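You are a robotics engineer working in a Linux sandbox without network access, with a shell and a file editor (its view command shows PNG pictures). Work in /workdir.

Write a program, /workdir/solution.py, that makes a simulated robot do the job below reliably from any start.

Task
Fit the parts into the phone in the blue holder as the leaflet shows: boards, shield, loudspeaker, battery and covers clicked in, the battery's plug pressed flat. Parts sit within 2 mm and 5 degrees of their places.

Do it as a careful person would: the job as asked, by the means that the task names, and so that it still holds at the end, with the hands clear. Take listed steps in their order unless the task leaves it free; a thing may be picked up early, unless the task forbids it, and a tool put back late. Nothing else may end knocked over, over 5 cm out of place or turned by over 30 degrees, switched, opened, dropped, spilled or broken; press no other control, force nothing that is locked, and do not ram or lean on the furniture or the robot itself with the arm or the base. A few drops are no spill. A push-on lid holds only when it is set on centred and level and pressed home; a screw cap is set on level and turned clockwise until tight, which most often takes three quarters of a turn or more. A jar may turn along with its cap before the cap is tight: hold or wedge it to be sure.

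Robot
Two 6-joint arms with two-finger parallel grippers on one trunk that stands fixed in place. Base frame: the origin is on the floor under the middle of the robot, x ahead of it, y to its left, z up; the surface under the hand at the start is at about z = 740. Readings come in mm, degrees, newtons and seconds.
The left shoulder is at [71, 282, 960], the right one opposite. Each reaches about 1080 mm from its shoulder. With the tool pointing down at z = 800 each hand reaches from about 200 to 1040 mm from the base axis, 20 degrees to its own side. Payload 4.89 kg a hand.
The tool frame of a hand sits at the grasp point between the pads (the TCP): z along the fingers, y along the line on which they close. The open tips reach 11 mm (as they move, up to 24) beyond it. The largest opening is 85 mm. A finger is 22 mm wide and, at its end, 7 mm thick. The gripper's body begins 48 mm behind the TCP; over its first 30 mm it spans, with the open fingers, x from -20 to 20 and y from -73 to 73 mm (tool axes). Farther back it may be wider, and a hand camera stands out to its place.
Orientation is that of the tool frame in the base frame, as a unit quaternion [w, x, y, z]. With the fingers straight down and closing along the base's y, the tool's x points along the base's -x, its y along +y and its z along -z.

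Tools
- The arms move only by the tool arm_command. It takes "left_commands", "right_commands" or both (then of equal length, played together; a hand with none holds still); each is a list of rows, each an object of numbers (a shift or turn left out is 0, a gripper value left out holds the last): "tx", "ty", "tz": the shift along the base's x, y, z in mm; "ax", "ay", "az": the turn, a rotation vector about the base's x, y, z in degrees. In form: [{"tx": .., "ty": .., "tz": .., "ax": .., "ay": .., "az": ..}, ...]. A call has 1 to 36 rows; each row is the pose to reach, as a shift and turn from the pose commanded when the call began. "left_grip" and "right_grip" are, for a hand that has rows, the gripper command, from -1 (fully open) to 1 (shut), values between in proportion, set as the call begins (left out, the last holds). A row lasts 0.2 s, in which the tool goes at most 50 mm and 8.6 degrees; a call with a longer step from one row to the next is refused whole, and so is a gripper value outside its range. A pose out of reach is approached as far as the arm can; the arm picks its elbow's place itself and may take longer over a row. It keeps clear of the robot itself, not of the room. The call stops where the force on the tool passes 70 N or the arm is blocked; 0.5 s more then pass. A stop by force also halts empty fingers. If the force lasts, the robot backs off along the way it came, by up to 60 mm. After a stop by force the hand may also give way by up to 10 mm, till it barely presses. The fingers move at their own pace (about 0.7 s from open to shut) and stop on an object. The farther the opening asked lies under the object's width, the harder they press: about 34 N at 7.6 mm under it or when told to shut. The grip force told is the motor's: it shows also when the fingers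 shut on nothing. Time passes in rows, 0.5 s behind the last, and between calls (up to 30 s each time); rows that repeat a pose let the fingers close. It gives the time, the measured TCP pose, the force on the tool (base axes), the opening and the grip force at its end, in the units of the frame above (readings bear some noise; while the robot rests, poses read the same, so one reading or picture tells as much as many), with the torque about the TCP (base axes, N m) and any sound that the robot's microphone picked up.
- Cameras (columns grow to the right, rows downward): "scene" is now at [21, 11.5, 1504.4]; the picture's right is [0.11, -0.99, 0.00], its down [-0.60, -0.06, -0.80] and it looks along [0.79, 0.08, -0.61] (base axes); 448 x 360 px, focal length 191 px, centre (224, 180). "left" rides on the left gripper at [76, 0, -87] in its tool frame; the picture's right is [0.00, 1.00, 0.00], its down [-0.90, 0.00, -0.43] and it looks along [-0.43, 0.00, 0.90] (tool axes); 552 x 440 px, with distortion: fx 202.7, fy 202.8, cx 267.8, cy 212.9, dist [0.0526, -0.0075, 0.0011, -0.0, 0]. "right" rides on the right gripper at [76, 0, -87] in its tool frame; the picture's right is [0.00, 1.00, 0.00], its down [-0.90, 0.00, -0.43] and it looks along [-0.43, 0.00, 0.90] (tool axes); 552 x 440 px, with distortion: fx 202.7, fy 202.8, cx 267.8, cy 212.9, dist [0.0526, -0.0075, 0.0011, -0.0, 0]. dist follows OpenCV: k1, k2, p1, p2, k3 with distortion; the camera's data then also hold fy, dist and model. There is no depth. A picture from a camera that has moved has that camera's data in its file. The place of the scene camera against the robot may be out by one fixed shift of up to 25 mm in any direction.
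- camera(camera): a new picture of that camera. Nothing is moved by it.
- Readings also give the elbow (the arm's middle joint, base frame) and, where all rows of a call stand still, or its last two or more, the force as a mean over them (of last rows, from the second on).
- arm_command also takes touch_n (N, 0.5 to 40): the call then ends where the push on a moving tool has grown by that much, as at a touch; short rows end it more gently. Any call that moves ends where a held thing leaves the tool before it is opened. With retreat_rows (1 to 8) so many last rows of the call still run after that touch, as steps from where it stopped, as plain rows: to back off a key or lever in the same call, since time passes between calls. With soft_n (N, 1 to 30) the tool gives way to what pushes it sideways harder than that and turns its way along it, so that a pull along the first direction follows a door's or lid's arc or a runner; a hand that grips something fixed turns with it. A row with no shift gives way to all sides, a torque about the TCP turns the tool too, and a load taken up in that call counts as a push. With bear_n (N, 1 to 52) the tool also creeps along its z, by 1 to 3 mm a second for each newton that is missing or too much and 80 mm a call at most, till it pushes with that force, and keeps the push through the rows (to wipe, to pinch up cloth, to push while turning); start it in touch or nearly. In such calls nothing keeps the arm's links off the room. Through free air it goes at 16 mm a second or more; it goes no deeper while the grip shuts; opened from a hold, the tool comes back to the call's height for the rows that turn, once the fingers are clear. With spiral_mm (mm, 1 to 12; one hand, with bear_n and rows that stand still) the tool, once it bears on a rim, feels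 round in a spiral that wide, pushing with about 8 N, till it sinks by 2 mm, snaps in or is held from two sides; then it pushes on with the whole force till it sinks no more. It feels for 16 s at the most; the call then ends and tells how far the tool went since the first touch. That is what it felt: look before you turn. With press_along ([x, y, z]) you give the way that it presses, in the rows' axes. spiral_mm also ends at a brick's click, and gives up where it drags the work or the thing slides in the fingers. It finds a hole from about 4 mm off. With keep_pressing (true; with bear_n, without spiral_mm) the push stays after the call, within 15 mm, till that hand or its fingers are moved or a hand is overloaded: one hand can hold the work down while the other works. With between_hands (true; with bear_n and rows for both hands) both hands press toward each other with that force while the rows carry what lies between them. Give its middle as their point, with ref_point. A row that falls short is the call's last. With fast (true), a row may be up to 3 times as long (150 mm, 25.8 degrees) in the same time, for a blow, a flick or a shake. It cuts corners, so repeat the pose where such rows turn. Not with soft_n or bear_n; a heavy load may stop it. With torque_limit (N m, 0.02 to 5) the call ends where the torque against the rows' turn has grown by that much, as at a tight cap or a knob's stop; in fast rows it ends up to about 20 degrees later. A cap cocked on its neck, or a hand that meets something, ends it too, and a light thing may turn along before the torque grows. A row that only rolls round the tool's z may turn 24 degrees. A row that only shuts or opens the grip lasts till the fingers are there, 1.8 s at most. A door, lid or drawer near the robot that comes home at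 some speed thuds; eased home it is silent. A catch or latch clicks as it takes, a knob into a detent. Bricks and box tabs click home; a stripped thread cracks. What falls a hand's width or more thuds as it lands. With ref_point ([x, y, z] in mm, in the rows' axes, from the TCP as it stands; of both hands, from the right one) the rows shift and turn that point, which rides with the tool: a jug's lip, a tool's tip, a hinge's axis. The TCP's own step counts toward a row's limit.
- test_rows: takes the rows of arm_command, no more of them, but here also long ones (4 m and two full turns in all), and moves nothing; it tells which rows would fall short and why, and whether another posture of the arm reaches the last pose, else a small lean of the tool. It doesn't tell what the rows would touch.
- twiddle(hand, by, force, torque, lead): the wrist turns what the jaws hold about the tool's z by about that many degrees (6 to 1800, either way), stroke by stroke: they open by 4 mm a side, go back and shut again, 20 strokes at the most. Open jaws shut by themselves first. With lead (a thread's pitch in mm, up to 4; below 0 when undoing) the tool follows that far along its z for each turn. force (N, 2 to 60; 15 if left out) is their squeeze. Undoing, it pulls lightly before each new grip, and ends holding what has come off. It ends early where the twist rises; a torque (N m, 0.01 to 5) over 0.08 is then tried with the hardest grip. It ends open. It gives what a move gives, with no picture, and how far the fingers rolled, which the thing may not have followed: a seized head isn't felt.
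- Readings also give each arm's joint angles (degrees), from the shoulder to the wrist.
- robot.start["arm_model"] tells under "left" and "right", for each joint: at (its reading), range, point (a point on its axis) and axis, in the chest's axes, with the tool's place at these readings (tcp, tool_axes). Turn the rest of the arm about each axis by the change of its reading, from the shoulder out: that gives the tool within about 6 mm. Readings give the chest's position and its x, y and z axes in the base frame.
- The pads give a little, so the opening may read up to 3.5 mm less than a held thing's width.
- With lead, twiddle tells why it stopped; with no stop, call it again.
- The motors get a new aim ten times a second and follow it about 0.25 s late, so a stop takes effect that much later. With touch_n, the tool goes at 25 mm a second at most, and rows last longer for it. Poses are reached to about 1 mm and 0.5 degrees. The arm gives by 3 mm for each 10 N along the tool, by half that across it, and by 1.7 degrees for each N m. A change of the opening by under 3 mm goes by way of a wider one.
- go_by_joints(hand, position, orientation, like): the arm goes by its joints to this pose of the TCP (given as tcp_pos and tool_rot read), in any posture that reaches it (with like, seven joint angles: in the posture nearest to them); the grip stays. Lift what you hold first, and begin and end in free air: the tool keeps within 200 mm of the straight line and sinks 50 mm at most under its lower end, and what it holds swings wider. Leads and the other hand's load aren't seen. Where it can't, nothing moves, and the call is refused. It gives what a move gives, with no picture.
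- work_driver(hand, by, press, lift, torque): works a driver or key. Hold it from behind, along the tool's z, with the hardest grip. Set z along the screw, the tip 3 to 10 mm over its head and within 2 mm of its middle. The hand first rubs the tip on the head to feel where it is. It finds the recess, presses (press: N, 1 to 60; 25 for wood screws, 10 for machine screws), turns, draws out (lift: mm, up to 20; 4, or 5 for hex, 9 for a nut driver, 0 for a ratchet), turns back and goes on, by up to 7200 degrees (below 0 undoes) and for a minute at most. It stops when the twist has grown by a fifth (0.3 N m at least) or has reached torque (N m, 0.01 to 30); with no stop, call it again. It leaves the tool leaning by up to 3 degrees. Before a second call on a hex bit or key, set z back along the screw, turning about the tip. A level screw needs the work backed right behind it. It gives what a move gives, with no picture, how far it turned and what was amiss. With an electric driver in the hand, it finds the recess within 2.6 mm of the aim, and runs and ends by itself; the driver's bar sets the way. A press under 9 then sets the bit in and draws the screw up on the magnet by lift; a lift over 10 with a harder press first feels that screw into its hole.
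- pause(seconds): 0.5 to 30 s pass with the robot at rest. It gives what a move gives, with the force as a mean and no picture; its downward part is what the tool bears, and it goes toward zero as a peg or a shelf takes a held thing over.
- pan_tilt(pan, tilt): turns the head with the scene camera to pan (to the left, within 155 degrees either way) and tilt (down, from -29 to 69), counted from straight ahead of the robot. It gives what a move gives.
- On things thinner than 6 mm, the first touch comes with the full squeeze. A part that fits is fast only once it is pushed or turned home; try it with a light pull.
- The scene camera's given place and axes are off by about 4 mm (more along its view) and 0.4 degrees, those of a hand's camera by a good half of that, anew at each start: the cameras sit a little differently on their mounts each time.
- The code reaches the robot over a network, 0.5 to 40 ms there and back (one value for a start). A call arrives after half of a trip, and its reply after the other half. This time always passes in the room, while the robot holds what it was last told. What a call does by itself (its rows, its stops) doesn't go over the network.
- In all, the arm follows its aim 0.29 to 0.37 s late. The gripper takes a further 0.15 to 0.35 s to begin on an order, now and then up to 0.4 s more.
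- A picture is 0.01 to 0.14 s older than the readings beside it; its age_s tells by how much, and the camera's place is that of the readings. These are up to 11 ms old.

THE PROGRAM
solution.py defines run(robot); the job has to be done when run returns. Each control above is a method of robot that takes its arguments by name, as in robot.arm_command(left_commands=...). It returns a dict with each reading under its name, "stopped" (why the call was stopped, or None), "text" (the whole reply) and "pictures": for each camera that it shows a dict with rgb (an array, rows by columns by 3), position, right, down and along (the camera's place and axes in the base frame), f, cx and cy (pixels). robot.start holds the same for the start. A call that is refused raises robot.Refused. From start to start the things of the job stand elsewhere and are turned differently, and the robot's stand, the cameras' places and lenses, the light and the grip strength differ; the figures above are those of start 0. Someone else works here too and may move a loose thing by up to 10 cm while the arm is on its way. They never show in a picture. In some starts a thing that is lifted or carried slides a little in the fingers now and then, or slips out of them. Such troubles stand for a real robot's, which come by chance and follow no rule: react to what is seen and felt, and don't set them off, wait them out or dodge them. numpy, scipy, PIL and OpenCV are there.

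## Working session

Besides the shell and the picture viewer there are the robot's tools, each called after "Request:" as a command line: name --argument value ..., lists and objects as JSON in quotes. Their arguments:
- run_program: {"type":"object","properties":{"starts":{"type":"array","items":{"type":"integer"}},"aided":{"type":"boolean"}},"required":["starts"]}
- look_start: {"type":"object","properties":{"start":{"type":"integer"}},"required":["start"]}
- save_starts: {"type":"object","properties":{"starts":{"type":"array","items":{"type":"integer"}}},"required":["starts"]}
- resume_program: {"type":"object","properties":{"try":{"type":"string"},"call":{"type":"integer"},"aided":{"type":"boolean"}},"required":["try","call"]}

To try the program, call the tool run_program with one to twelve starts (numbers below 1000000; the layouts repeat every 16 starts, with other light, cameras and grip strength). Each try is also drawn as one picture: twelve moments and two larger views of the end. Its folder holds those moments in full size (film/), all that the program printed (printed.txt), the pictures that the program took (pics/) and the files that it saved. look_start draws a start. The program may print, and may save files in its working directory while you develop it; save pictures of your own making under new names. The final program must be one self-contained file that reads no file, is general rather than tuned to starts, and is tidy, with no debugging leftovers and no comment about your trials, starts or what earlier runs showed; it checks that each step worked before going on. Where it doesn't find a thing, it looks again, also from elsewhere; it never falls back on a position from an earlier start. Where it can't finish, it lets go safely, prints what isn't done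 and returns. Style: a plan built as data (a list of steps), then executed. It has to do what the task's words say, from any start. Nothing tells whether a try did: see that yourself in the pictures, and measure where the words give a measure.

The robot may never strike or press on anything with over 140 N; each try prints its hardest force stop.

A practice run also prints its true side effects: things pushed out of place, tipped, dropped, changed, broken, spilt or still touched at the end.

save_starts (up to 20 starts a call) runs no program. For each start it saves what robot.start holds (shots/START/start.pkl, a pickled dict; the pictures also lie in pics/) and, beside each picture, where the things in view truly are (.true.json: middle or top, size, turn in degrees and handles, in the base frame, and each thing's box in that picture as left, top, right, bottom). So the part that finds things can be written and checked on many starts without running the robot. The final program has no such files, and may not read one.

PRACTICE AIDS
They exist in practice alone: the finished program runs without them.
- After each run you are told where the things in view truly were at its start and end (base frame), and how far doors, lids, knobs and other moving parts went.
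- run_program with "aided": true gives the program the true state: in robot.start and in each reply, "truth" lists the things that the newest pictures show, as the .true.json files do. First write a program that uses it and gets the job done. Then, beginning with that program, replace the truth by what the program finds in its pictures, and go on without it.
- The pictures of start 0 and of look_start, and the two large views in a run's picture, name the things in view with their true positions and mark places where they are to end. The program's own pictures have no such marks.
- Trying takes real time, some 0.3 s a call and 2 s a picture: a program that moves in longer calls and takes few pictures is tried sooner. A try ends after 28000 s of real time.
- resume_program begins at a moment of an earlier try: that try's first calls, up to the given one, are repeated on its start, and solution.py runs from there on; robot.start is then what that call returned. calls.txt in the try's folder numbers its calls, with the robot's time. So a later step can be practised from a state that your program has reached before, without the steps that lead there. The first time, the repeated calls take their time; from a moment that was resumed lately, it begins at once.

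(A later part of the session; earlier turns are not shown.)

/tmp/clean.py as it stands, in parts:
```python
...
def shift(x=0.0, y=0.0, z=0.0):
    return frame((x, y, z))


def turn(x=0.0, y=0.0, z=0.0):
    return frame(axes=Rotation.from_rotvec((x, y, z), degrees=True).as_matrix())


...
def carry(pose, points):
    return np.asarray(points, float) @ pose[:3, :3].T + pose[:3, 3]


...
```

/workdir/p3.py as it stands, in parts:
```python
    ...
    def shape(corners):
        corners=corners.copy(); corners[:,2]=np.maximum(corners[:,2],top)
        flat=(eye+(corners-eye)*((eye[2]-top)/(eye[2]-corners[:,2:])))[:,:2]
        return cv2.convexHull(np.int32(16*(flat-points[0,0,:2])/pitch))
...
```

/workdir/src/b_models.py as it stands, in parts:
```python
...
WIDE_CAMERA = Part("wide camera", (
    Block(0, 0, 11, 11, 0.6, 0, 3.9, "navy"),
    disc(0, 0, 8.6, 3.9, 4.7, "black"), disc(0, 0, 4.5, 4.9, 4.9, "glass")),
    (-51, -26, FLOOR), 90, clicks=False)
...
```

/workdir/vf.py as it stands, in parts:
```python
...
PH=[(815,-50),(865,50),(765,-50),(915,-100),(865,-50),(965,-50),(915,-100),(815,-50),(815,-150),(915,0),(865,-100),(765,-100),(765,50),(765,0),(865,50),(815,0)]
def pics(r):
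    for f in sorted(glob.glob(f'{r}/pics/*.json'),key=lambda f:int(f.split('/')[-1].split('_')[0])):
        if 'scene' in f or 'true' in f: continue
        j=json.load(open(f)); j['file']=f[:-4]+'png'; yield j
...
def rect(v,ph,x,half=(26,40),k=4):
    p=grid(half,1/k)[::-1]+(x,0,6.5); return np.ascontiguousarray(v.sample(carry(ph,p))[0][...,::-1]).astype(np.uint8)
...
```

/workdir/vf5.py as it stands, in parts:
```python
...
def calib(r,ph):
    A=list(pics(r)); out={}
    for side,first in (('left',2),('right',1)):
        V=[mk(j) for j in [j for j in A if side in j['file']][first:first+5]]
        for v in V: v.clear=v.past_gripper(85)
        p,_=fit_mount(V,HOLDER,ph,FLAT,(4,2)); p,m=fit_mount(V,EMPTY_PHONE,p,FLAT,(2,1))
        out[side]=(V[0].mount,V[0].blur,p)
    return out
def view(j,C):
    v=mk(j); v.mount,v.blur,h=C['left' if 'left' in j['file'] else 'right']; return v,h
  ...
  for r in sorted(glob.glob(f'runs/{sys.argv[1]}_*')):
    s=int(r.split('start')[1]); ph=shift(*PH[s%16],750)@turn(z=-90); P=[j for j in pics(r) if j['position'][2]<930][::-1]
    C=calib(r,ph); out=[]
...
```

Request:
run_program --starts '[172,173,174,175,176,177,178,179]' --aided false

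```text
start 172: the program ran to its end; ended at 883 s after 586 calls; force stops 0; side effects: none; picture: runs/043_start172/film.png
truly, at the start (base frame, mm): main camera middle [674.0, 314.0, 755.0], turned -102.0 degrees; wide camera middle [750.0, 355.0, 755.0], turned -116.0 degrees; earpiece middle [693.0, 373.0, 754.0], turned -113.0 degrees; main board middle [733.0, 300.0, 754.0], turned -105.0 degrees; copper shield can middle [714.0, 240.0, 752.0], turned -112.0 degrees; charging board middle [790.0, -182.0, 754.0], turned -68.0 degrees; loudspeaker box middle [773.0, -129.0, 754.0], turned -79.0 degrees; yellow-edged phone battery middle [689.0, -195.0, 754.0], turned -71.0 degrees; main board cover middle [809.0, 303.0, 752.0], turned -111.0 degrees; white antenna cover middle [807.0, -237.0, 752.0], turned -69.0 degrees; steel heater tube middle [695.0, 455.0, 789.0], turned -90.0 degrees; knurled ring nut middle [620.0, 465.0, 747.0], turned -90.0 degrees; small parts board middle [743.0, 292.0, 746.0], turned -108.0 degrees; new heater middle [755.0, 455.0, 782.0], turned -90.0 degrees; heater stand middle [755.0, 455.0, 753.0], turned -90.0 degrees; battery parts board middle [747.0, -195.0, 746.0], turned -73.0 degrees
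truly, at the end (base frame, mm): main camera middle [739.0, 121.0, 756.0], turned -90.0 degrees; wide camera middle [739.0, 101.0, 756.0], turned -90.0 degrees; charging board middle [770.0, -16.0, 755.0], turned -90.0 degrees; loudspeaker box middle [743.0, -16.0, 756.0], turned -91.0 degrees; yellow-edged phone battery middle [765.0, 41.0, 755.0], turned -90.0 degrees; main board cover middle [773.0, 107.0, 757.0], turned -90.0 degrees; white antenna cover middle [777.0, -16.0, 757.0], turned -89.0 degrees; steel heater tube middle [695.0, 455.0, 789.0], turned -90.0 degrees; knurled ring nut middle [620.0, 465.0, 747.0], turned -90.0 degrees; new heater middle [755.0, 455.0, 782.0], turned -90.0 degrees; heater stand middle [755.0, 455.0, 753.0], turned -90.0 degrees; purple cloth middle [785.0, -528.0, 761.0], its own corners [[711.0, -482.0, 747.0], [776.0, -546.0, 740.0], [742.0, -577.0, 758.0], [811.0, -437.0, 742.0]], 24% lying open; small parts board middle [743.0, 292.0, 746.0], turned -108.0 degrees; battery parts board middle [747.0, -195.0, 746.0], turned -73.0 degrees
truly, parts that move: battery ribbon plug turns from 0 (shut) to 70 (open) degrees: 45 at the start, -2 to 45 on the way, -2 at the end
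All parts are fitted and the plug is flat.

start 173: the program ran to its end; ended at 852 s after 531 calls; force stops 0; side effects: none; picture: runs/043_start173/film.png
truly, at the start (base frame, mm): main camera middle [619.0, 261.0, 755.0], turned -103.0 degrees; wide camera middle [696.0, 300.0, 755.0], turned -117.0 degrees; front camera middle [601.0, 206.0, 754.0], turned -105.0 degrees; earpiece middle [639.0, 320.0, 754.0], turned -114.0 degrees; vibration motor middle [729.0, 171.0, 754.0], turned -109.0 degrees; main board middle [678.0, 245.0, 754.0], turned -106.0 degrees; copper shield can middle [658.0, 187.0, 752.0], turned -113.0 degrees; charging board middle [751.0, -238.0, 754.0], turned -83.0 degrees; loudspeaker box middle [749.0, -183.0, 754.0], turned -94.0 degrees; yellow-edged phone battery middle [651.0, -223.0, 754.0], turned -86.0 degrees; main board cover middle [754.0, 247.0, 752.0], turned -112.0 degrees; white antenna cover middle [754.0, -296.0, 752.0], turned -84.0 degrees; steel heater tube middle [695.0, 405.0, 789.0], turned -90.0 degrees; knurled ring nut middle [620.0, 415.0, 747.0], turned -90.0 degrees; battery parts board middle [706.0, -239.0, 746.0], turned -88.0 degrees; new heater middle [755.0, 405.0, 782.0], turned -90.0 degrees
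truly, at the end (base frame, mm): main camera middle [740.0, 70.0, 756.0], turned -90.0 degrees; wide camera middle [739.0, 51.0, 756.0], turned -89.0 degrees; charging board middle [770.0, -66.0, 755.0], turned -89.0 degrees; loudspeaker box middle [743.0, -66.0, 756.0], turned -90.0 degrees; yellow-edged phone battery middle [765.0, -9.0, 755.0], turned -90.0 degrees; main board cover middle [773.0, 57.0, 757.0], turned -90.0 degrees; white antenna cover middle [777.0, -66.0, 757.0], turned -90.0 degrees; steel heater tube middle [695.0, 405.0, 789.0], turned -90.0 degrees; knurled ring nut middle [620.0, 415.0, 747.0], turned -90.0 degrees; new heater middle [755.0, 405.0, 782.0], turned -90.0 degrees; heater stand middle [755.0, 405.0, 753.0], turned -90.0 degrees; burnt heater middle [815.0, 405.0, 782.0], turned -90.0 degrees; small parts board middle [688.0, 238.0, 746.0], turned -109.0 degrees; battery parts board middle [706.0, -239.0, 746.0], turned -88.0 degrees; purple cloth middle [785.0, -578.0, 761.0], its own corners [[711.0, -532.0, 747.0], [776.0, -596.0, 740.0], [742.0, -627.0, 758.0], [811.0, -487.0, 742.0]], 24% lying open; red scrap tray middle [765.0, 725.0, 754.0], turned -87.0 degrees
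truly, parts that move: battery ribbon plug turns from 0 (shut) to 70 (open) degrees: 45 at the start, -2 to 45 on the way, -2 at the end
All parts are fitted and the plug is flat.

start 174: the program ran to its end; ended at 937 s after 620 calls; force stops 0; side effects: none; picture: runs/043_start174/film.png
truly, at the start (base frame, mm): main camera middle [736.0, 245.0, 755.0], turned -74.0 degrees; wide camera middle [784.0, 317.0, 755.0], turned -88.0 degrees; earpiece middle [725.0, 306.0, 754.0], turned -85.0 degrees; main board middle [794.0, 260.0, 754.0], turned -77.0 degrees; copper shield can middle [805.0, 199.0, 752.0], turned -84.0 degrees; charging board middle [871.0, -185.0, 754.0], turned -86.0 degrees; loudspeaker box middle [872.0, -130.0, 754.0], turned -97.0 degrees; yellow-edged phone battery middle [771.0, -165.0, 754.0], turned -89.0 degrees; main board cover middle [861.0, 298.0, 752.0], turned -83.0 degrees; white antenna cover middle [870.0, -243.0, 752.0], turned -87.0 degrees; steel heater tube middle [795.0, 455.0, 789.0], turned -90.0 degrees; knurled ring nut middle [720.0, 465.0, 747.0], turned -90.0 degrees; small parts board middle [807.0, 258.0, 746.0], turned -80.0 degrees; new heater middle [855.0, 455.0, 782.0], turned -90.0 degrees; heater stand middle [855.0, 455.0, 753.0], turned -90.0 degrees; battery parts board middle [826.0, -184.0, 746.0], turned -91.0 degrees
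truly, at the end (base frame, mm): main camera middle [840.0, 121.0, 756.0], turned -90.0 degrees; wide camera middle [840.0, 102.0, 756.0], turned -90.0 degrees; charging board middle [870.0, -16.0, 755.0], turned -90.0 degrees; loudspeaker box middle [843.0, -16.0, 756.0], turned -90.0 degrees; yellow-edged phone battery middle [865.0, 41.0, 755.0], turned -90.0 degrees; main board cover middle [873.0, 107.0, 757.0], turned -89.0 degrees; white antenna cover middle [877.0, -16.0, 757.0], turned -90.0 degrees; knurled ring nut middle [720.0, 465.0, 747.0], turned -90.0 degrees; steel heater tube middle [795.0, 455.0, 789.0], turned -90.0 degrees; new heater middle [855.0, 455.0, 782.0], turned -90.0 degrees; heater stand middle [855.0, 455.0, 753.0], turned -90.0 degrees; small parts board middle [807.0, 258.0, 746.0], turned -80.0 degrees; purple cloth middle [885.0, -528.0, 761.0], its own corners [[811.0, -482.0, 747.0], [876.0, -546.0, 740.0], [842.0, -577.0, 758.0], [911.0, -437.0, 742.0]], 24% lying open; burnt heater middle [915.0, 455.0, 782.0], turned -90.0 degrees
truly, parts that move: battery ribbon plug turns from 0 (shut) to 70 (open) degrees: 45 at the start, -2 to 45 on the way, -1.9 at the end
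All parts are fitted and the plug is flat.

start 175: the program ran to its end; ended at 128 s after 78 calls; force stops 0; side effects: none; picture: runs/043_start175/film.png
truly, at the start (base frame, mm): main camera middle [730.0, 223.0, 755.0], turned -82.0 degrees; wide camera middle [788.0, 288.0, 755.0], turned -96.0 degrees; front camera middle [732.0, 166.0, 754.0], turned -84.0 degrees; earpiece middle [728.0, 285.0, 754.0], turned -93.0 degrees; main board middle [790.0, 230.0, 754.0], turned -85.0 degrees; copper shield can middle [792.0, 168.0, 752.0], turned -92.0 degrees; charging board middle [800.0, -263.0, 754.0], turned -91.0 degrees; loudspeaker box middle [805.0, -208.0, 754.0], turned -102.0 degrees; yellow-edged phone battery middle [702.0, -234.0, 754.0], turned -94.0 degrees; main board cover middle [861.0, 258.0, 752.0], turned -91.0 degrees; white antenna cover middle [793.0, -320.0, 752.0], turned -92.0 degrees; steel heater tube middle [745.0, 405.0, 789.0], turned -90.0 degrees; knurled ring nut middle [670.0, 415.0, 747.0], turned -90.0 degrees; new heater middle [805.0, 405.0, 782.0], turned -90.0 degrees; heater stand middle [805.0, 405.0, 753.0], turned -90.0 degrees; burnt heater middle [865.0, 405.0, 782.0], turned -90.0 degrees
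truly, at the end (base frame, mm): main camera middle [730.0, 223.0, 755.0], turned -82.0 degrees; wide camera middle [788.0, 288.0, 755.0], turned -96.0 degrees; front camera middle [730.0, 166.0, 754.0], turned -94.0 degrees; earpiece middle [728.0, 285.0, 754.0], turned -93.0 degrees; main board middle [790.0, 230.0, 754.0], turned -85.0 degrees; copper shield can middle [792.0, 168.0, 752.0], turned -92.0 degrees; yellow-edged phone battery middle [702.0, -234.0, 754.0], turned -94.0 degrees; main board cover middle [861.0, 258.0, 752.0], turned -91.0 degrees; white antenna cover middle [793.0, -320.0, 752.0], turned -92.0 degrees; knurled ring nut middle [670.0, 415.0, 747.0], turned -90.0 degrees; steel heater tube middle [745.0, 405.0, 789.0], turned -90.0 degrees; new heater middle [805.0, 405.0, 782.0], turned -90.0 degrees; heater stand middle [805.0, 405.0, 753.0], turned -90.0 degrees; battery parts board middle [755.0, -258.0, 746.0], turned -96.0 degrees; battery ribbon plug middle [713.0, -188.0, 761.0], turned to 45.0 degrees (shut 0.0, open 70.0); burnt heater middle [865.0, 405.0, 782.0], turned -90.0 degrees
truly, parts that move: battery ribbon plug turns from 0 (shut) to 70 (open) degrees: 45 at the start, 45 to 45 on the way, 45 at the end
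The front camera: it is not in the fingers. Looking again.
Could not fit the front camera: stopped in row 1 (left hand): the held thing left the tool.
Not done: fit the front camera; fit the earpiece; fit the wide camera; fit the main camera; fit the main board; fit the copper shield can; check the front camera; check the earpiece; fit the vibration motor; fit the charging board; fit the loudspeaker box; check the vibration motor; fit the white antenna cover; fit the yellow-edged phone battery; press the battery's plug flat; check the front camera; check the earpiece; check the wide camera; check the main camera; fit the main board cover; check the wide camera; check the main camera.

start 176: the program ran to its end; ended at 911 s after 588 calls; force stops 0; side effects: none; picture: runs/043_start176/film.png
truly, at the start (base frame, mm): main camera middle [699.0, 189.0, 755.0], turned -93.0 degrees; wide camera middle [768.0, 240.0, 755.0], turned -107.0 degrees; front camera middle [690.0, 131.0, 754.0], turned -95.0 degrees; earpiece middle [709.0, 250.0, 754.0], turned -104.0 degrees; main board middle [759.0, 183.0, 754.0], turned -96.0 degrees; copper shield can middle [749.0, 122.0, 752.0], turned -103.0 degrees; charging board middle [870.0, -320.0, 754.0], turned -98.0 degrees; loudspeaker box middle [883.0, -267.0, 754.0], turned -109.0 degrees; yellow-edged phone battery middle [777.0, -280.0, 754.0], turned -101.0 degrees; main board cover middle [834.0, 197.0, 752.0], turned -102.0 degrees; white antenna cover middle [857.0, -377.0, 752.0], turned -99.0 degrees; knurled ring nut middle [670.0, 365.0, 747.0], turned -90.0 degrees; steel heater tube middle [745.0, 355.0, 789.0], turned -90.0 degrees; empty phone frame middle [815.0, -50.0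, 754.0], turned -90.0 degrees; small parts board middle [770.0, 177.0, 746.0], turned -99.0 degrees; new heater middle [805.0, 355.0, 782.0], turned -90.0 degrees
truly, at the end (base frame, mm): main camera middle [790.0, 20.0, 756.0], turned -90.0 degrees; wide camera middle [790.0, 1.0, 756.0], turned -90.0 degrees; charging board middle [820.0, -116.0, 755.0], turned -90.0 degrees; loudspeaker box middle [793.0, -116.0, 756.0], turned -90.0 degrees; yellow-edged phone battery middle [815.0, -59.0, 755.0], turned -90.0 degrees; main board cover middle [823.0, 7.0, 757.0], turned -90.0 degrees; white antenna cover middle [827.0, -116.0, 757.0], turned -90.0 degrees; knurled ring nut middle [670.0, 365.0, 747.0], turned -90.0 degrees; steel heater tube middle [745.0, 355.0, 789.0], turned -90.0 degrees; heater stand middle [805.0, 355.0, 753.0], turned -90.0 degrees; battery parts board middle [826.0, -310.0, 746.0], turned -103.0 degrees; purple cloth middle [835.0, -628.0, 761.0], its own corners [[761.0, -582.0, 747.0], [826.0, -646.0, 740.0], [792.0, -677.0, 758.0], [861.0, -537.0, 742.0]], 24% lying open; small parts board middle [770.0, 177.0, 746.0], turned -99.0 degrees; red scrap tray middle [815.0, 675.0, 754.0], turned -87.0 degrees
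truly, parts that move: battery ribbon plug turns from 0 (shut) to 70 (open) degrees: 45 at the start, -2 to 45 on the way, -2 at the end
All parts are fitted and the plug is flat.

start 177: the program ran to its end; ended at 883 s after 549 calls; force stops 0; side effects: none; picture: runs/043_start177/film.png
truly, at the start (base frame, mm): main camera middle [735.0, 256.0, 755.0], turned -79.0 degrees; wide camera middle [789.0, 324.0, 755.0], turned -93.0 degrees; earpiece middle [729.0, 318.0, 754.0], turned -90.0 degrees; main board middle [795.0, 266.0, 754.0], turned -82.0 degrees; copper shield can middle [801.0, 204.0, 752.0], turned -89.0 degrees; charging board middle [822.0, -160.0, 754.0], turned -92.0 degrees; loudspeaker box middle [828.0, -106.0, 754.0], turned -103.0 degrees; yellow-edged phone battery middle [724.0, -131.0, 754.0], turned -95.0 degrees; main board cover middle [864.0, 299.0, 752.0], turned -88.0 degrees; white antenna cover middle [815.0, -218.0, 752.0], turned -93.0 degrees; steel heater tube middle [795.0, 455.0, 789.0], turned -90.0 degrees; knurled ring nut middle [720.0, 465.0, 747.0], turned -90.0 degrees; new heater middle [855.0, 455.0, 782.0], turned -90.0 degrees; burnt heater middle [915.0, 455.0, 782.0], turned -90.0 degrees; heater stand middle [855.0, 455.0, 753.0], turned -90.0 degrees; small parts board middle [807.0, 263.0, 746.0], turned -85.0 degrees
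truly, at the end (base frame, mm): main camera middle [839.0, 120.0, 756.0], turned -90.0 degrees; wide camera middle [839.0, 101.0, 756.0], turned -90.0 degrees; charging board middle [870.0, -16.0, 755.0], turned -90.0 degrees; loudspeaker box middle [843.0, -16.0, 756.0], turned -90.0 degrees; yellow-edged phone battery middle [865.0, 41.0, 755.0], turned -90.0 degrees; main board cover middle [873.0, 107.0, 757.0], turned -90.0 degrees; white antenna cover middle [877.0, -16.0, 757.0], turned -90.0 degrees; knurled ring nut middle [720.0, 465.0, 747.0], turned -90.0 degrees; steel heater tube middle [795.0, 455.0, 789.0], turned -90.0 degrees; new heater middle [855.0, 455.0, 782.0], turned -90.0 degrees; heater stand middle [855.0, 455.0, 753.0], turned -90.0 degrees; small parts board middle [807.0, 263.0, 746.0], turned -85.0 degrees; purple cloth middle [885.0, -528.0, 761.0], its own corners [[811.0, -482.0, 747.0], [876.0, -546.0, 740.0], [842.0, -577.0, 758.0], [911.0, -437.0, 742.0]], 24% lying open; burnt heater middle [915.0, 455.0, 782.0], turned -90.0 degrees; battery parts board middle [777.0, -155.0, 746.0], turned -97.0 degrees
truly, parts that move: battery ribbon plug turns from 0 (shut) to 70 (open) degrees: 45 at the start, -2 to 45 on the way, -2 at the end
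All parts are fitted and the plug is flat.

start 178: the program ran to its end; ended at 1026 s after 663 calls; force stops 0; side effects: none; picture: runs/043_start178/film.png
truly, at the start (base frame, mm): main camera middle [669.0, 146.0, 755.0], turned -58.0 degrees; wide camera middle [695.0, 229.0, 755.0], turned -72.0 degrees; front camera middle [695.0, 95.0, 754.0], turned -60.0 degrees; earpiece middle [641.0, 202.0, 754.0], turned -69.0 degrees; vibration motor middle [809.0, 161.0, 754.0], turned -64.0 degrees; main board middle [721.0, 177.0, 754.0], turned -61.0 degrees; copper shield can middle [748.0, 121.0, 752.0], turned -68.0 degrees; charging board middle [825.0, -257.0, 754.0], turned -73.0 degrees; loudspeaker box middle [814.0, -204.0, 754.0], turned -84.0 degrees; yellow-edged phone battery middle [724.0, -261.0, 754.0], turned -76.0 degrees; main board cover middle [774.0, 232.0, 752.0], turned -67.0 degrees; white antenna cover middle [838.0, -314.0, 752.0], turned -74.0 degrees; steel heater tube middle [695.0, 355.0, 789.0], turned -90.0 degrees; new heater middle [755.0, 355.0, 782.0], turned -90.0 degrees; battery ribbon plug middle [720.0, -213.0, 761.0], turned to 45.0 degrees (shut 0.0, open 70.0); burnt heater middle [815.0, 355.0, 782.0], turned -90.0 degrees
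truly, at the end (base frame, mm): main camera middle [739.0, 20.0, 756.0], turned -90.0 degrees; wide camera middle [739.0, 1.0, 756.0], turned -90.0 degrees; charging board middle [770.0, -116.0, 755.0], turned -90.0 degrees; loudspeaker box middle [743.0, -116.0, 756.0], turned -90.0 degrees; yellow-edged phone battery middle [765.0, -59.0, 755.0], turned -90.0 degrees; main board cover middle [773.0, 7.0, 757.0], turned -90.0 degrees; white antenna cover middle [777.0, -116.0, 757.0], turned -90.0 degrees; knurled ring nut middle [620.0, 365.0, 747.0], turned -90.0 degrees; steel heater tube middle [695.0, 355.0, 789.0], turned -90.0 degrees; heater stand middle [755.0, 355.0, 753.0], turned -90.0 degrees; battery parts board middle [781.0, -267.0, 746.0], turned -78.0 degrees; purple cloth middle [785.0, -628.0, 761.0], its own corners [[711.0, -582.0, 747.0], [776.0, -646.0, 740.0], [742.0, -677.0, 758.0], [811.0, -537.0, 742.0]], 24% lying open; red scrap tray middle [765.0, 675.0, 754.0], turned -87.0 degrees; small parts board middle [733.0, 179.0, 746.0], turned -64.0 degrees
truly, parts that move: battery ribbon plug turns from 0 (shut) to 70 (open) degrees: 45 at the start, -2 to 45 on the way, -2 at the end
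The main board: stopped in row 6 (left hand): the held thing left the tool. Looking again.
All parts are fitted and the plug is flat.

start 179: the program ran to its end; ended at 905 s after 576 calls; force stops 0; side effects: none; picture: runs/043_start179/film.png
truly, at the start (base frame, mm): main camera middle [753.0, 134.0, 755.0], turned -83.0 degrees; wide camera middle [812.0, 198.0, 755.0], turned -97.0 degrees; front camera middle [755.0, 76.0, 754.0], turned -85.0 degrees; earpiece middle [752.0, 196.0, 754.0], turned -94.0 degrees; main board middle [813.0, 140.0, 754.0], turned -86.0 degrees; copper shield can middle [815.0, 78.0, 752.0], turned -93.0 degrees; charging board middle [971.0, -359.0, 754.0], turned -85.0 degrees; loudspeaker box middle [971.0, -304.0, 754.0], turned -96.0 degrees; yellow-edged phone battery middle [871.0, -340.0, 754.0], turned -88.0 degrees; main board cover middle [885.0, 167.0, 752.0], turned -92.0 degrees; white antenna cover middle [970.0, -417.0, 752.0], turned -86.0 degrees; battery parts board middle [926.0, -358.0, 746.0], turned -90.0 degrees; knurled ring nut middle [770.0, 315.0, 747.0], turned -90.0 degrees
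truly, at the end (base frame, mm): main camera middle [889.0, -29.0, 756.0], turned -90.0 degrees; wide camera middle [889.0, -49.0, 756.0], turned -90.0 degrees; charging board middle [920.0, -166.0, 755.0], turned -90.0 degrees; loudspeaker box middle [893.0, -166.0, 756.0], turned -90.0 degrees; yellow-edged phone battery middle [915.0, -109.0, 755.0], turned -90.0 degrees; main board cover middle [923.0, -43.0, 757.0], turned -90.0 degrees; white antenna cover middle [927.0, -166.0, 757.0], turned -90.0 degrees; steel heater tube middle [845.0, 305.0, 789.0], turned -90.0 degrees
truly, parts that move: battery ribbon plug turns from 0 (shut) to 70 (open) degrees: 45 at the start, -2 to 45 on the way, -2 at the end
All parts are fitted and the plug is flat.
```

Request:
run_program --starts '[180,181,182,183,184,185,186,187]' --aided false

```text
start 180: the program ran to its end; ended at 1004 s after 654 calls; force stops 0; side effects: none; picture: runs/044_start180/film.png
truly, at the start (base frame, mm): main camera middle [729.0, 196.0, 755.0], turned -92.0 degrees; wide camera middle [796.0, 249.0, 755.0], turned -106.0 degrees; earpiece middle [737.0, 257.0, 754.0], turned -103.0 degrees; main board middle [789.0, 191.0, 754.0], turned -95.0 degrees; copper shield can middle [780.0, 130.0, 752.0], turned -102.0 degrees; charging board middle [906.0, -270.0, 754.0], turned -78.0 degrees; loudspeaker box middle [899.0, -215.0, 754.0], turned -89.0 degrees; yellow-edged phone battery middle [804.0, -265.0, 754.0], turned -81.0 degrees; main board cover middle [863.0, 207.0, 752.0], turned -101.0 degrees; white antenna cover middle [913.0, -327.0, 752.0], turned -79.0 degrees; knurled ring nut middle [720.0, 365.0, 747.0], turned -90.0 degrees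; steel heater tube middle [795.0, 355.0, 789.0], turned -90.0 degrees; small parts board middle [800.0, 186.0, 746.0], turned -98.0 degrees; new heater middle [855.0, 355.0, 782.0], turned -90.0 degrees; heater stand middle [855.0, 355.0, 753.0], turned -90.0 degrees; battery parts board middle [861.0, -276.0, 746.0], turned -83.0 degrees
truly, at the end (base frame, mm): main camera middle [839.0, 20.0, 756.0], turned -90.0 degrees; wide camera middle [839.0, 1.0, 756.0], turned -90.0 degrees; charging board middle [870.0, -116.0, 755.0], turned -90.0 degrees; loudspeaker box middle [843.0, -116.0, 756.0], turned -91.0 degrees; yellow-edged phone battery middle [865.0, -59.0, 755.0], turned -90.0 degrees; main board cover middle [873.0, 7.0, 757.0], turned -90.0 degrees; white antenna cover middle [877.0, -116.0, 757.0], turned -88.0 degrees; knurled ring nut middle [720.0, 365.0, 747.0], turned -90.0 degrees; steel heater tube middle [795.0, 355.0, 789.0], turned -90.0 degrees; new heater middle [855.0, 355.0, 782.0], turned -90.0 degrees; heater stand middle [855.0, 355.0, 753.0], turned -90.0 degrees; battery parts board middle [861.0, -276.0, 746.0], turned -83.0 degrees; small parts board middle [805.0, 197.0, 746.0], turned -98.0 degrees; burnt heater middle [915.0, 355.0, 782.0], turned -90.0 degrees
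truly, parts that move: battery ribbon plug turns from 0 (shut) to 70 (open) degrees: 45 at the start, -2 to 45 on the way, -1.9 at the end
All parts are fitted and the plug is flat.

start 181: the program ran to its end; ended at 930 s after 580 calls; force stops 0; side effects: none; picture: runs/044_start181/film.png
truly, at the start (base frame, mm): main camera middle [798.0, 200.0, 755.0], turned -84.0 degrees; wide camera middle [858.0, 262.0, 755.0], turned -98.0 degrees; front camera middle [798.0, 142.0, 754.0], turned -86.0 degrees; earpiece middle [798.0, 262.0, 754.0], turned -95.0 degrees; main board middle [858.0, 204.0, 754.0], turned -87.0 degrees; copper shield can middle [858.0, 142.0, 752.0], turned -94.0 degrees; charging board middle [975.0, -271.0, 754.0], turned -64.0 degrees; loudspeaker box middle [955.0, -220.0, 754.0], turned -75.0 degrees; yellow-edged phone battery middle [875.0, -291.0, 754.0], turned -67.0 degrees; main board cover middle [930.0, 229.0, 752.0], turned -93.0 degrees; white antenna cover middle [996.0, -326.0, 752.0], turned -65.0 degrees; knurled ring nut middle [820.0, 365.0, 747.0], turned -90.0 degrees; battery parts board middle [933.0, -288.0, 746.0], turned -69.0 degrees; steel heater tube middle [895.0, 355.0, 789.0], turned -90.0 degrees
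truly, at the end (base frame, mm): main camera middle [938.0, 20.0, 756.0], turned -90.0 degrees; wide camera middle [938.0, 1.0, 756.0], turned -90.0 degrees; charging board middle [970.0, -116.0, 755.0], turned -90.0 degrees; loudspeaker box middle [943.0, -116.0, 756.0], turned -90.0 degrees; yellow-edged phone battery middle [965.0, -59.0, 755.0], turned -90.0 degrees; main board cover middle [973.0, 7.0, 757.0], turned -90.0 degrees; white antenna cover middle [977.0, -116.0, 757.0], turned -90.0 degrees; steel heater tube middle [895.0, 355.0, 789.0], turned -90.0 degrees
truly, parts that move: battery ribbon plug turns from 0 (shut) to 70 (open) degrees: 45 at the start, -2 to 45 on the way, -2 at the end
The wide camera: it lies where the fingers cannot get at it. Looking again.
All parts are fitted and the plug is flat.

start 182: the program ran to its end; ended at 1060 s after 677 calls; force stops 0; side effects: none; picture: runs/044_start182/film.png
truly, at the start (base frame, mm): main camera middle [788.0, 123.0, 755.0], turned -90.0 degrees; wide camera middle [854.0, 178.0, 755.0], turned -104.0 degrees; front camera middle [781.0, 66.0, 754.0], turned -92.0 degrees; earpiece middle [794.0, 185.0, 754.0], turned -101.0 degrees; vibration motor middle [913.0, 59.0, 754.0], turned -96.0 degrees; main board middle [848.0, 121.0, 754.0], turned -93.0 degrees; copper shield can middle [841.0, 59.0, 752.0], turned -100.0 degrees; charging board middle [978.0, -315.0, 754.0], turned -73.0 degrees; loudspeaker box middle [967.0, -261.0, 754.0], turned -84.0 degrees; yellow-edged phone battery middle [877.0, -318.0, 754.0], turned -76.0 degrees; main board cover middle [922.0, 139.0, 752.0], turned -99.0 degrees; white antenna cover middle [990.0,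 -372.0, 752.0], turned -74.0 degrees; knurled ring nut middle [770.0, 315.0, 747.0], turned -90.0 degrees; steel heater tube middle [845.0, 305.0, 789.0], turned -90.0 degrees; battery parts board middle [934.0, -324.0, 746.0], turned -78.0 degrees; new heater middle [905.0, 305.0, 782.0], turned -90.0 degrees
truly, at the end (base frame, mm): main camera middle [889.0, -30.0, 756.0], turned -90.0 degrees; wide camera middle [889.0, -49.0, 756.0], turned -90.0 degrees; charging board middle [920.0, -166.0, 755.0], turned -90.0 degrees; loudspeaker box middle [893.0, -166.0, 756.0], turned -90.0 degrees; yellow-edged phone battery middle [915.0, -109.0, 755.0], turned -90.0 degrees; main board cover middle [923.0, -43.0, 757.0], turned -90.0 degrees; white antenna cover middle [927.0, -166.0, 757.0], turned -90.0 degrees; knurled ring nut middle [770.0, 315.0, 747.0], turned -90.0 degrees; steel heater tube middle [845.0, 305.0, 789.0], turned -90.0 degrees
truly, parts that move: battery ribbon plug turns from 0 (shut) to 70 (open) degrees: 45 at the start, -2 to 45 on the way, -2 at the end
The charging board: stopped in row 5 (right hand): the held thing left the tool. Looking again.
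All parts are fitted and the plug is flat.

start 183: the program ran to its end; ended at 920 s after 587 calls; force stops 0; side effects: none; picture: runs/044_start183/film.png
truly, at the start (base frame, mm): main camera middle [666.0, 171.0, 755.0], turned -69.0 degrees; wide camera middle [708.0, 246.0, 755.0], turned -83.0 degrees; front camera middle [681.0, 115.0, 754.0], turned -71.0 degrees; earpiece middle [650.0, 231.0, 754.0], turned -80.0 degrees; vibration motor middle [807.0, 156.0, 754.0], turned -75.0 degrees; main board middle [723.0, 190.0, 754.0], turned -72.0 degrees; copper shield can middle [739.0, 130.0, 752.0], turned -79.0 degrees; charging board middle [809.0, -263.0, 754.0], turned -91.0 degrees; loudspeaker box middle [815.0, -208.0, 754.0], turned -102.0 degrees; yellow-edged phone battery middle [711.0, -234.0, 754.0], turned -94.0 degrees; main board cover middle [786.0, 234.0, 752.0], turned -78.0 degrees; white antenna cover middle [803.0, -320.0, 752.0], turned -92.0 degrees; steel heater tube middle [745.0, 355.0, 789.0], turned -90.0 degrees; knurled ring nut middle [670.0, 365.0, 747.0], turned -90.0 degrees; small parts board middle [736.0, 189.0, 746.0], turned -75.0 degrees; new heater middle [805.0, 355.0, 782.0], turned -90.0 degrees
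truly, at the end (base frame, mm): main camera middle [790.0, 20.0, 756.0], turned -90.0 degrees; wide camera middle [789.0, 1.0, 756.0], turned -90.0 degrees; charging board middle [820.0, -116.0, 755.0], turned -90.0 degrees; loudspeaker box middle [793.0, -116.0, 756.0], turned -91.0 degrees; yellow-edged phone battery middle [815.0, -59.0, 755.0], turned -90.0 degrees; main board cover middle [823.0, 7.0, 757.0], turned -90.0 degrees; white antenna cover middle [827.0, -116.0, 757.0], turned -90.0 degrees; knurled ring nut middle [670.0, 365.0, 747.0], turned -90.0 degrees; steel heater tube middle [745.0, 355.0, 789.0], turned -90.0 degrees; new heater middle [805.0, 355.0, 782.0], turned -90.0 degrees; heater stand middle [805.0, 355.0, 753.0], turned -90.0 degrees; battery parts board middle [764.0, -258.0, 746.0], turned -96.0 degrees; burnt heater middle [865.0, 355.0, 782.0], turned -90.0 degrees; small parts board middle [736.0, 189.0, 746.0], turned -75.0 degrees; purple cloth middle [835.0, -628.0, 761.0], its own corners [[761.0, -582.0, 747.0], [826.0, -646.0, 740.0], [792.0, -677.0, 758.0], [861.0, -537.0, 742.0]], 24% lying open; red scrap tray middle [815.0, 675.0, 754.0], turned -87.0 degrees
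truly, parts that move: battery ribbon plug turns from 0 (shut) to 70 (open) degrees: 45 at the start, -2 to 45 on the way, -2 at the end
All parts are fitted and the plug is flat.

start 184: the program ran to its end; ended at 952 s after 600 calls; force stops 0; side effects: none; picture: runs/044_start184/film.png
truly, at the start (base frame, mm): main camera middle [654.0, 57.0, 755.0], turned -75.0 degrees; wide camera middle [704.0, 128.0, 755.0], turned -89.0 degrees; front camera middle [662.0, 0.0, 754.0], turned -77.0 degrees; earpiece middle [645.0, 119.0, 754.0], turned -86.0 degrees; vibration motor middle [792.0, 28.0, 754.0], turned -81.0 degrees; main board middle [713.0, 70.0, 754.0], turned -78.0 degrees; copper shield can middle [722.0, 9.0, 752.0], turned -85.0 degrees; charging board middle [786.0, -392.0, 754.0], turned -92.0 degrees; loudspeaker box middle [793.0, -338.0, 754.0], turned -103.0 degrees; yellow-edged phone battery middle [689.0, -362.0, 754.0], turned -95.0 degrees; main board cover middle [780.0, 107.0, 752.0], turned -84.0 degrees; white antenna cover middle [779.0, -450.0, 752.0], turned -93.0 degrees; battery ribbon plug middle [701.0, -316.0, 761.0], turned to 45.0 degrees (shut 0.0, open 70.0); knurled ring nut middle [670.0, 265.0, 747.0], turned -90.0 degrees; battery parts board middle [742.0, -387.0, 746.0], turned -97.0 degrees; steel heater tube middle [745.0, 255.0, 789.0], turned -90.0 degrees
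truly, at the end (base frame, mm): main camera middle [789.0, -79.0, 756.0], turned -90.0 degrees; wide camera middle [790.0, -99.0, 756.0], turned -90.0 degrees; charging board middle [820.0, -216.0, 755.0], turned -90.0 degrees; loudspeaker box middle [793.0, -216.0, 756.0], turned -90.0 degrees; yellow-edged phone battery middle [815.0, -159.0, 755.0], turned -90.0 degrees; main board cover middle [823.0, -93.0, 757.0], turned -90.0 degrees; white antenna cover middle [827.0, -216.0, 757.0], turned -90.0 degrees; battery parts board middle [742.0, -387.0, 746.0], turned -97.0 degrees; knurled ring nut middle [670.0, 265.0, 747.0], turned -90.0 degrees; steel heater tube middle [745.0, 255.0, 789.0], turned -90.0 degrees; new heater middle [805.0, 255.0, 782.0], turned -90.0 degrees; red scrap tray middle [815.0, 575.0, 754.0], turned -87.0 degrees; heater stand middle [805.0, 255.0, 753.0], turned -90.0 degrees; burnt heater middle [865.0, 255.0, 782.0], turned -90.0 degrees
truly, parts that move: battery ribbon plug turns from 0 (shut) to 70 (open) degrees: 45 at the start, -2 to 45 on the way, -1.4 at the end
The main board: stopped in row 10 (left hand): the held thing left the tool. Looking again.
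The main board: stopped in row 6 (left hand): the held thing left the tool. Looking again.
The main board: stopped in row 11 (left hand): the held thing left the tool. Looking again.
All parts are fitted and the plug is flat.

start 185: the program ran to its end; ended at 896 s after 570 calls; force stops 0; side effects: none; picture: runs/044_start185/film.png
truly, at the start (base frame, mm): main camera middle [786.0, 235.0, 755.0], turned -74.0 degrees; wide camera middle [835.0, 306.0, 755.0], turned -88.0 degrees; earpiece middle [776.0, 296.0, 754.0], turned -85.0 degrees; main board middle [845.0, 249.0, 754.0], turned -77.0 degrees; copper shield can middle [856.0, 188.0, 752.0], turned -84.0 degrees; charging board middle [924.0, -224.0, 754.0], turned -72.0 degrees; loudspeaker box middle [911.0, -171.0, 754.0], turned -83.0 degrees; yellow-edged phone battery middle [823.0, -230.0, 754.0], turned -75.0 degrees; main board cover middle [911.0, 287.0, 752.0], turned -83.0 degrees; white antenna cover middle [938.0, -281.0, 752.0], turned -73.0 degrees; knurled ring nut middle [770.0, 415.0, 747.0], turned -90.0 degrees
truly, at the end (base frame, mm): main camera middle [890.0, 70.0, 756.0], turned -90.0 degrees; wide camera middle [889.0, 51.0, 756.0], turned -90.0 degrees; charging board middle [920.0, -66.0, 755.0], turned -89.0 degrees; loudspeaker box middle [893.0, -66.0, 756.0], turned -91.0 degrees; yellow-edged phone battery middle [915.0, -9.0, 755.0], turned -90.0 degrees; main board cover middle [923.0, 57.0, 757.0], turned -90.0 degrees; white antenna cover middle [927.0, -66.0, 757.0], turned -91.0 degrees; knurled ring nut middle [770.0, 415.0, 747.0], turned -90.0 degrees; steel heater tube middle [845.0, 405.0, 789.0], turned -90.0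 degrees; new heater middle [905.0, 405.0, 782.0], turned -90.0 degrees; heater stand middle [905.0, 405.0, 753.0], turned -90.0 degrees; small parts board middle [857.0, 247.0, 746.0], turned -80.0 degrees
truly, parts that move: battery ribbon plug turns from 0 (shut) to 70 (open) degrees: 45 at the start, -2 to 45 on the way, -2 at the end
The main camera: stopped in row 13 (left hand): the held thing left the tool. Looking again.
All parts are fitted and the plug is flat.

start 186: the program ran to its end; ended at 882 s after 565 calls; force stops 0; side effects: none; picture: runs/044_start186/film.png
truly, at the start (base frame, mm): main camera middle [769.0, 143.0, 755.0], turned -86.0 degrees; wide camera middle [831.0, 203.0, 755.0], turned -100.0 degrees; front camera middle [768.0, 85.0, 754.0], turned -88.0 degrees; earpiece middle [771.0, 205.0, 754.0], turned -97.0 degrees; vibration motor middle [900.0, 89.0, 754.0], turned -92.0 degrees; main board middle [829.0, 145.0, 754.0], turned -89.0 degrees; copper shield can middle [828.0, 83.0, 752.0], turned -96.0 degrees; charging board middle [861.0, -338.0, 754.0], turned -74.0 degrees; loudspeaker box middle [850.0, -284.0, 754.0], turned -85.0 degrees; yellow-edged phone battery middle [759.0, -339.0, 754.0], turned -77.0 degrees; main board cover middle [902.0, 169.0, 752.0], turned -95.0 degrees; white antenna cover middle [872.0, -395.0, 752.0], turned -75.0 degrees; steel heater tube middle [795.0, 305.0, 789.0], turned -90.0 degrees; knurled ring nut middle [720.0, 315.0, 747.0], turned -90.0 degrees; battery ribbon plug middle [756.0, -291.0, 761.0], turned to 45.0 degrees (shut 0.0, open 70.0); new heater middle [855.0, 305.0, 782.0], turned -90.0 degrees
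truly, at the end (base frame, mm): main camera middle [840.0, -30.0, 756.0], turned -90.0 degrees; wide camera middle [839.0, -49.0, 756.0], turned -91.0 degrees; charging board middle [870.0, -166.0, 755.0], turned -90.0 degrees; loudspeaker box middle [843.0, -166.0, 756.0], turned -90.0 degrees; yellow-edged phone battery middle [865.0, -109.0, 755.0], turned -90.0 degrees; main board cover middle [873.0, -43.0, 757.0], turned -90.0 degrees; white antenna cover middle [877.0, -166.0, 757.0], turned -90.0 degrees; knurled ring nut middle [720.0, 315.0, 747.0], turned -90.0 degrees; steel heater tube middle [795.0, 305.0, 789.0], turned -90.0 degrees; battery parts board middle [816.0, -347.0, 746.0], turned -79.0 degrees; heater stand middle [855.0, 305.0, 753.0], turned -90.0 degrees; red scrap tray middle [865.0, 625.0, 754.0], turned -87.0 degrees
truly, parts that move: battery ribbon plug turns from 0 (shut) to 70 (open) degrees: 45 at the start, -2 to 45 on the way, -0.9 at the end
The earpiece: stopped in row 13 (left hand): the held thing left the tool. Looking again.
All parts are fitted and the plug is flat.

start 187: the program ran to its end; ended at 1066 s after 683 calls; force stops 0; side effects: none; picture: runs/044_start187/film.png
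truly, at the start (base frame, mm): main camera middle [660.0, 156.0, 755.0], turned -90.0 degrees; wide camera middle [726.0, 212.0, 755.0], turned -104.0 degrees; front camera middle [654.0, 99.0, 754.0], turned -92.0 degrees; earpiece middle [666.0, 218.0, 754.0], turned -101.0 degrees; vibration motor middle [786.0, 93.0, 754.0], turned -96.0 degrees; main board middle [720.0, 154.0, 754.0], turned -93.0 degrees; copper shield can middle [714.0, 93.0, 752.0], turned -100.0 degrees; charging board middle [772.0, -348.0, 754.0], turned -65.0 degrees; loudspeaker box middle [753.0, -296.0, 754.0], turned -76.0 degrees; yellow-edged phone battery middle [672.0, -365.0, 754.0], turned -68.0 degrees; main board cover middle [794.0, 173.0, 752.0], turned -99.0 degrees; white antenna cover middle [792.0, -402.0, 752.0], turned -66.0 degrees; steel heater tube middle [695.0, 305.0, 789.0], turned -90.0 degrees; new heater middle [755.0, 305.0, 782.0], turned -90.0 degrees; knurled ring nut middle [620.0, 315.0, 747.0], turned -90.0 degrees; battery ribbon plug middle [662.0, -318.0, 761.0], turned to 45.0 degrees (shut 0.0, open 70.0)
truly, at the end (base frame, mm): main camera middle [739.0, -30.0, 756.0], turned -90.0 degrees; wide camera middle [739.0, -50.0, 756.0], turned -90.0 degrees; charging board middle [770.0, -166.0, 755.0], turned -90.0 degrees; loudspeaker box middle [743.0, -166.0, 756.0], turned -90.0 degrees; yellow-edged phone battery middle [765.0, -109.0, 755.0], turned -90.0 degrees; main board cover middle [773.0, -43.0, 757.0], turned -90.0 degrees; white antenna cover middle [777.0, -166.0, 757.0], turned -90.0 degrees; knurled ring nut middle [620.0, 315.0, 747.0], turned -90.0 degrees; steel heater tube middle [695.0, 305.0, 789.0], turned -90.0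 degrees; battery parts board middle [730.0, -363.0, 746.0], turned -70.0 degrees; new heater middle [755.0, 305.0, 782.0], turned -90.0 degrees; heater stand middle [755.0, 305.0, 753.0], turned -90.0 degrees; burnt heater middle [815.0, 305.0, 782.0], turned -90.0 degrees; red scrap tray middle [765.0, 625.0, 754.0], turned -87.0 degrees; purple cloth middle [785.0, -678.0, 761.0], its own corners [[711.0, -632.0, 747.0], [776.0, -696.0, 740.0], [742.0, -727.0, 758.0], [811.0, -587.0, 742.0]], 24% lying open; small parts board middle [732.0, 149.0, 746.0], turned -96.0 degrees
truly, parts that move: battery ribbon plug turns from 0 (shut) to 70 (open) degrees: 45 at the start, -2 to 45 on the way, -2 at the end
The yellow-edged phone battery: stopped in row 8 (right hand): the held thing left the tool. Looking again.
All parts are fitted and the plug is flat.
```

```bash
cd /workdir && tail -16 runs/043_start175/calls.txt && ls runs/043_start175/pics/*.png | tail -3 && cat > vf10.py <<'EOF'
from vf5 import *
r='runs/044_start180'; ph=shift(*PH[4],750)@turn(z=-90); C=calib(r,ph); t=[]
for j in pics(r):
    n=int(j['file'].split('/')[-1].split('_')[0])
    if n>20 and 'left' in j['file'] and j['position'][1]>60:
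        v,_=view(j,C); im=rect(v,shift(800,186,739)@turn(z=-98),0,(115,115),0.85); cv2.putText(im,f"{n}",(5,14),0,.5,(0,255,255),1)
        c=im.shape[0]//2; cv2.rectangle(im,(c-77,c-83),(c+77,c+83),(0,255,0),1); t.append(im)
print(len(t)); t=t[:32]
while len(t)%8: t.append(t[0]*0)
a=np.vstack([np.hstack(t[i:i+8]) for i in range(0,len(t),8)])
b=np.hstack([cv2.imread(j['file'])[100:340,130:410] for j in list(pics('runs/043_start175'))[-3:]]); b=cv2.resize(b,None,fx=1.5,fy=1.5)
cv2.imwrite('pics/seq180.png',np.vstack([a,np.pad(b,((0,0),(0,a.shape[1]-b.shape[1]),(0,0)))]))
r='runs/044_start181'; ph=shift(*PH[5],750)@turn(z=-90); C=calib(r,ph); t=[]
for j in pics(r):
    n=int(j['file'].split('/')[-1].split('_')[0])
    if n>100 and norm(np.array(j['position'][:2])+(90,0)-carry(ph,WIDE_CAMERA.place)[:2])<110:
        v,h=view(j,C); im=rect(v,h@shift(y=-24),-58,(24,16),4); cv2.putText(im,f"{n}",(5,14),0,.5,(0,255,255),1); t.append(im)
print(len(t))
while len(t)%8: t.append(t[0]*0)
cv2.imwrite('pics/seq181.png',np.vstack([np.hstack(t[i:i+8]) for i in range(0,len(t),8)]))
EOF
python3 vf10.py
```

```text
63 93.8 s arm_command
64 93.8 s camera
65 108.6 s arm_command
66 108.6 s camera
67 110.7 s arm_command
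68 110.7 s camera
69 113.5 s arm_command
70 114.7 s arm_command
71 117.2 s arm_command
72 118.9 s arm_command
73 121.8 s arm_command
74 123.2 s arm_command
75 123.2 s camera
76 123.9 s arm_command
77 125.2 s arm_command
78 128.1 s arm_command
runs/043_start175/pics/081_left.png
runs/043_start175/pics/083_left.png
runs/043_start175/pics/092_left.png
38
45
```

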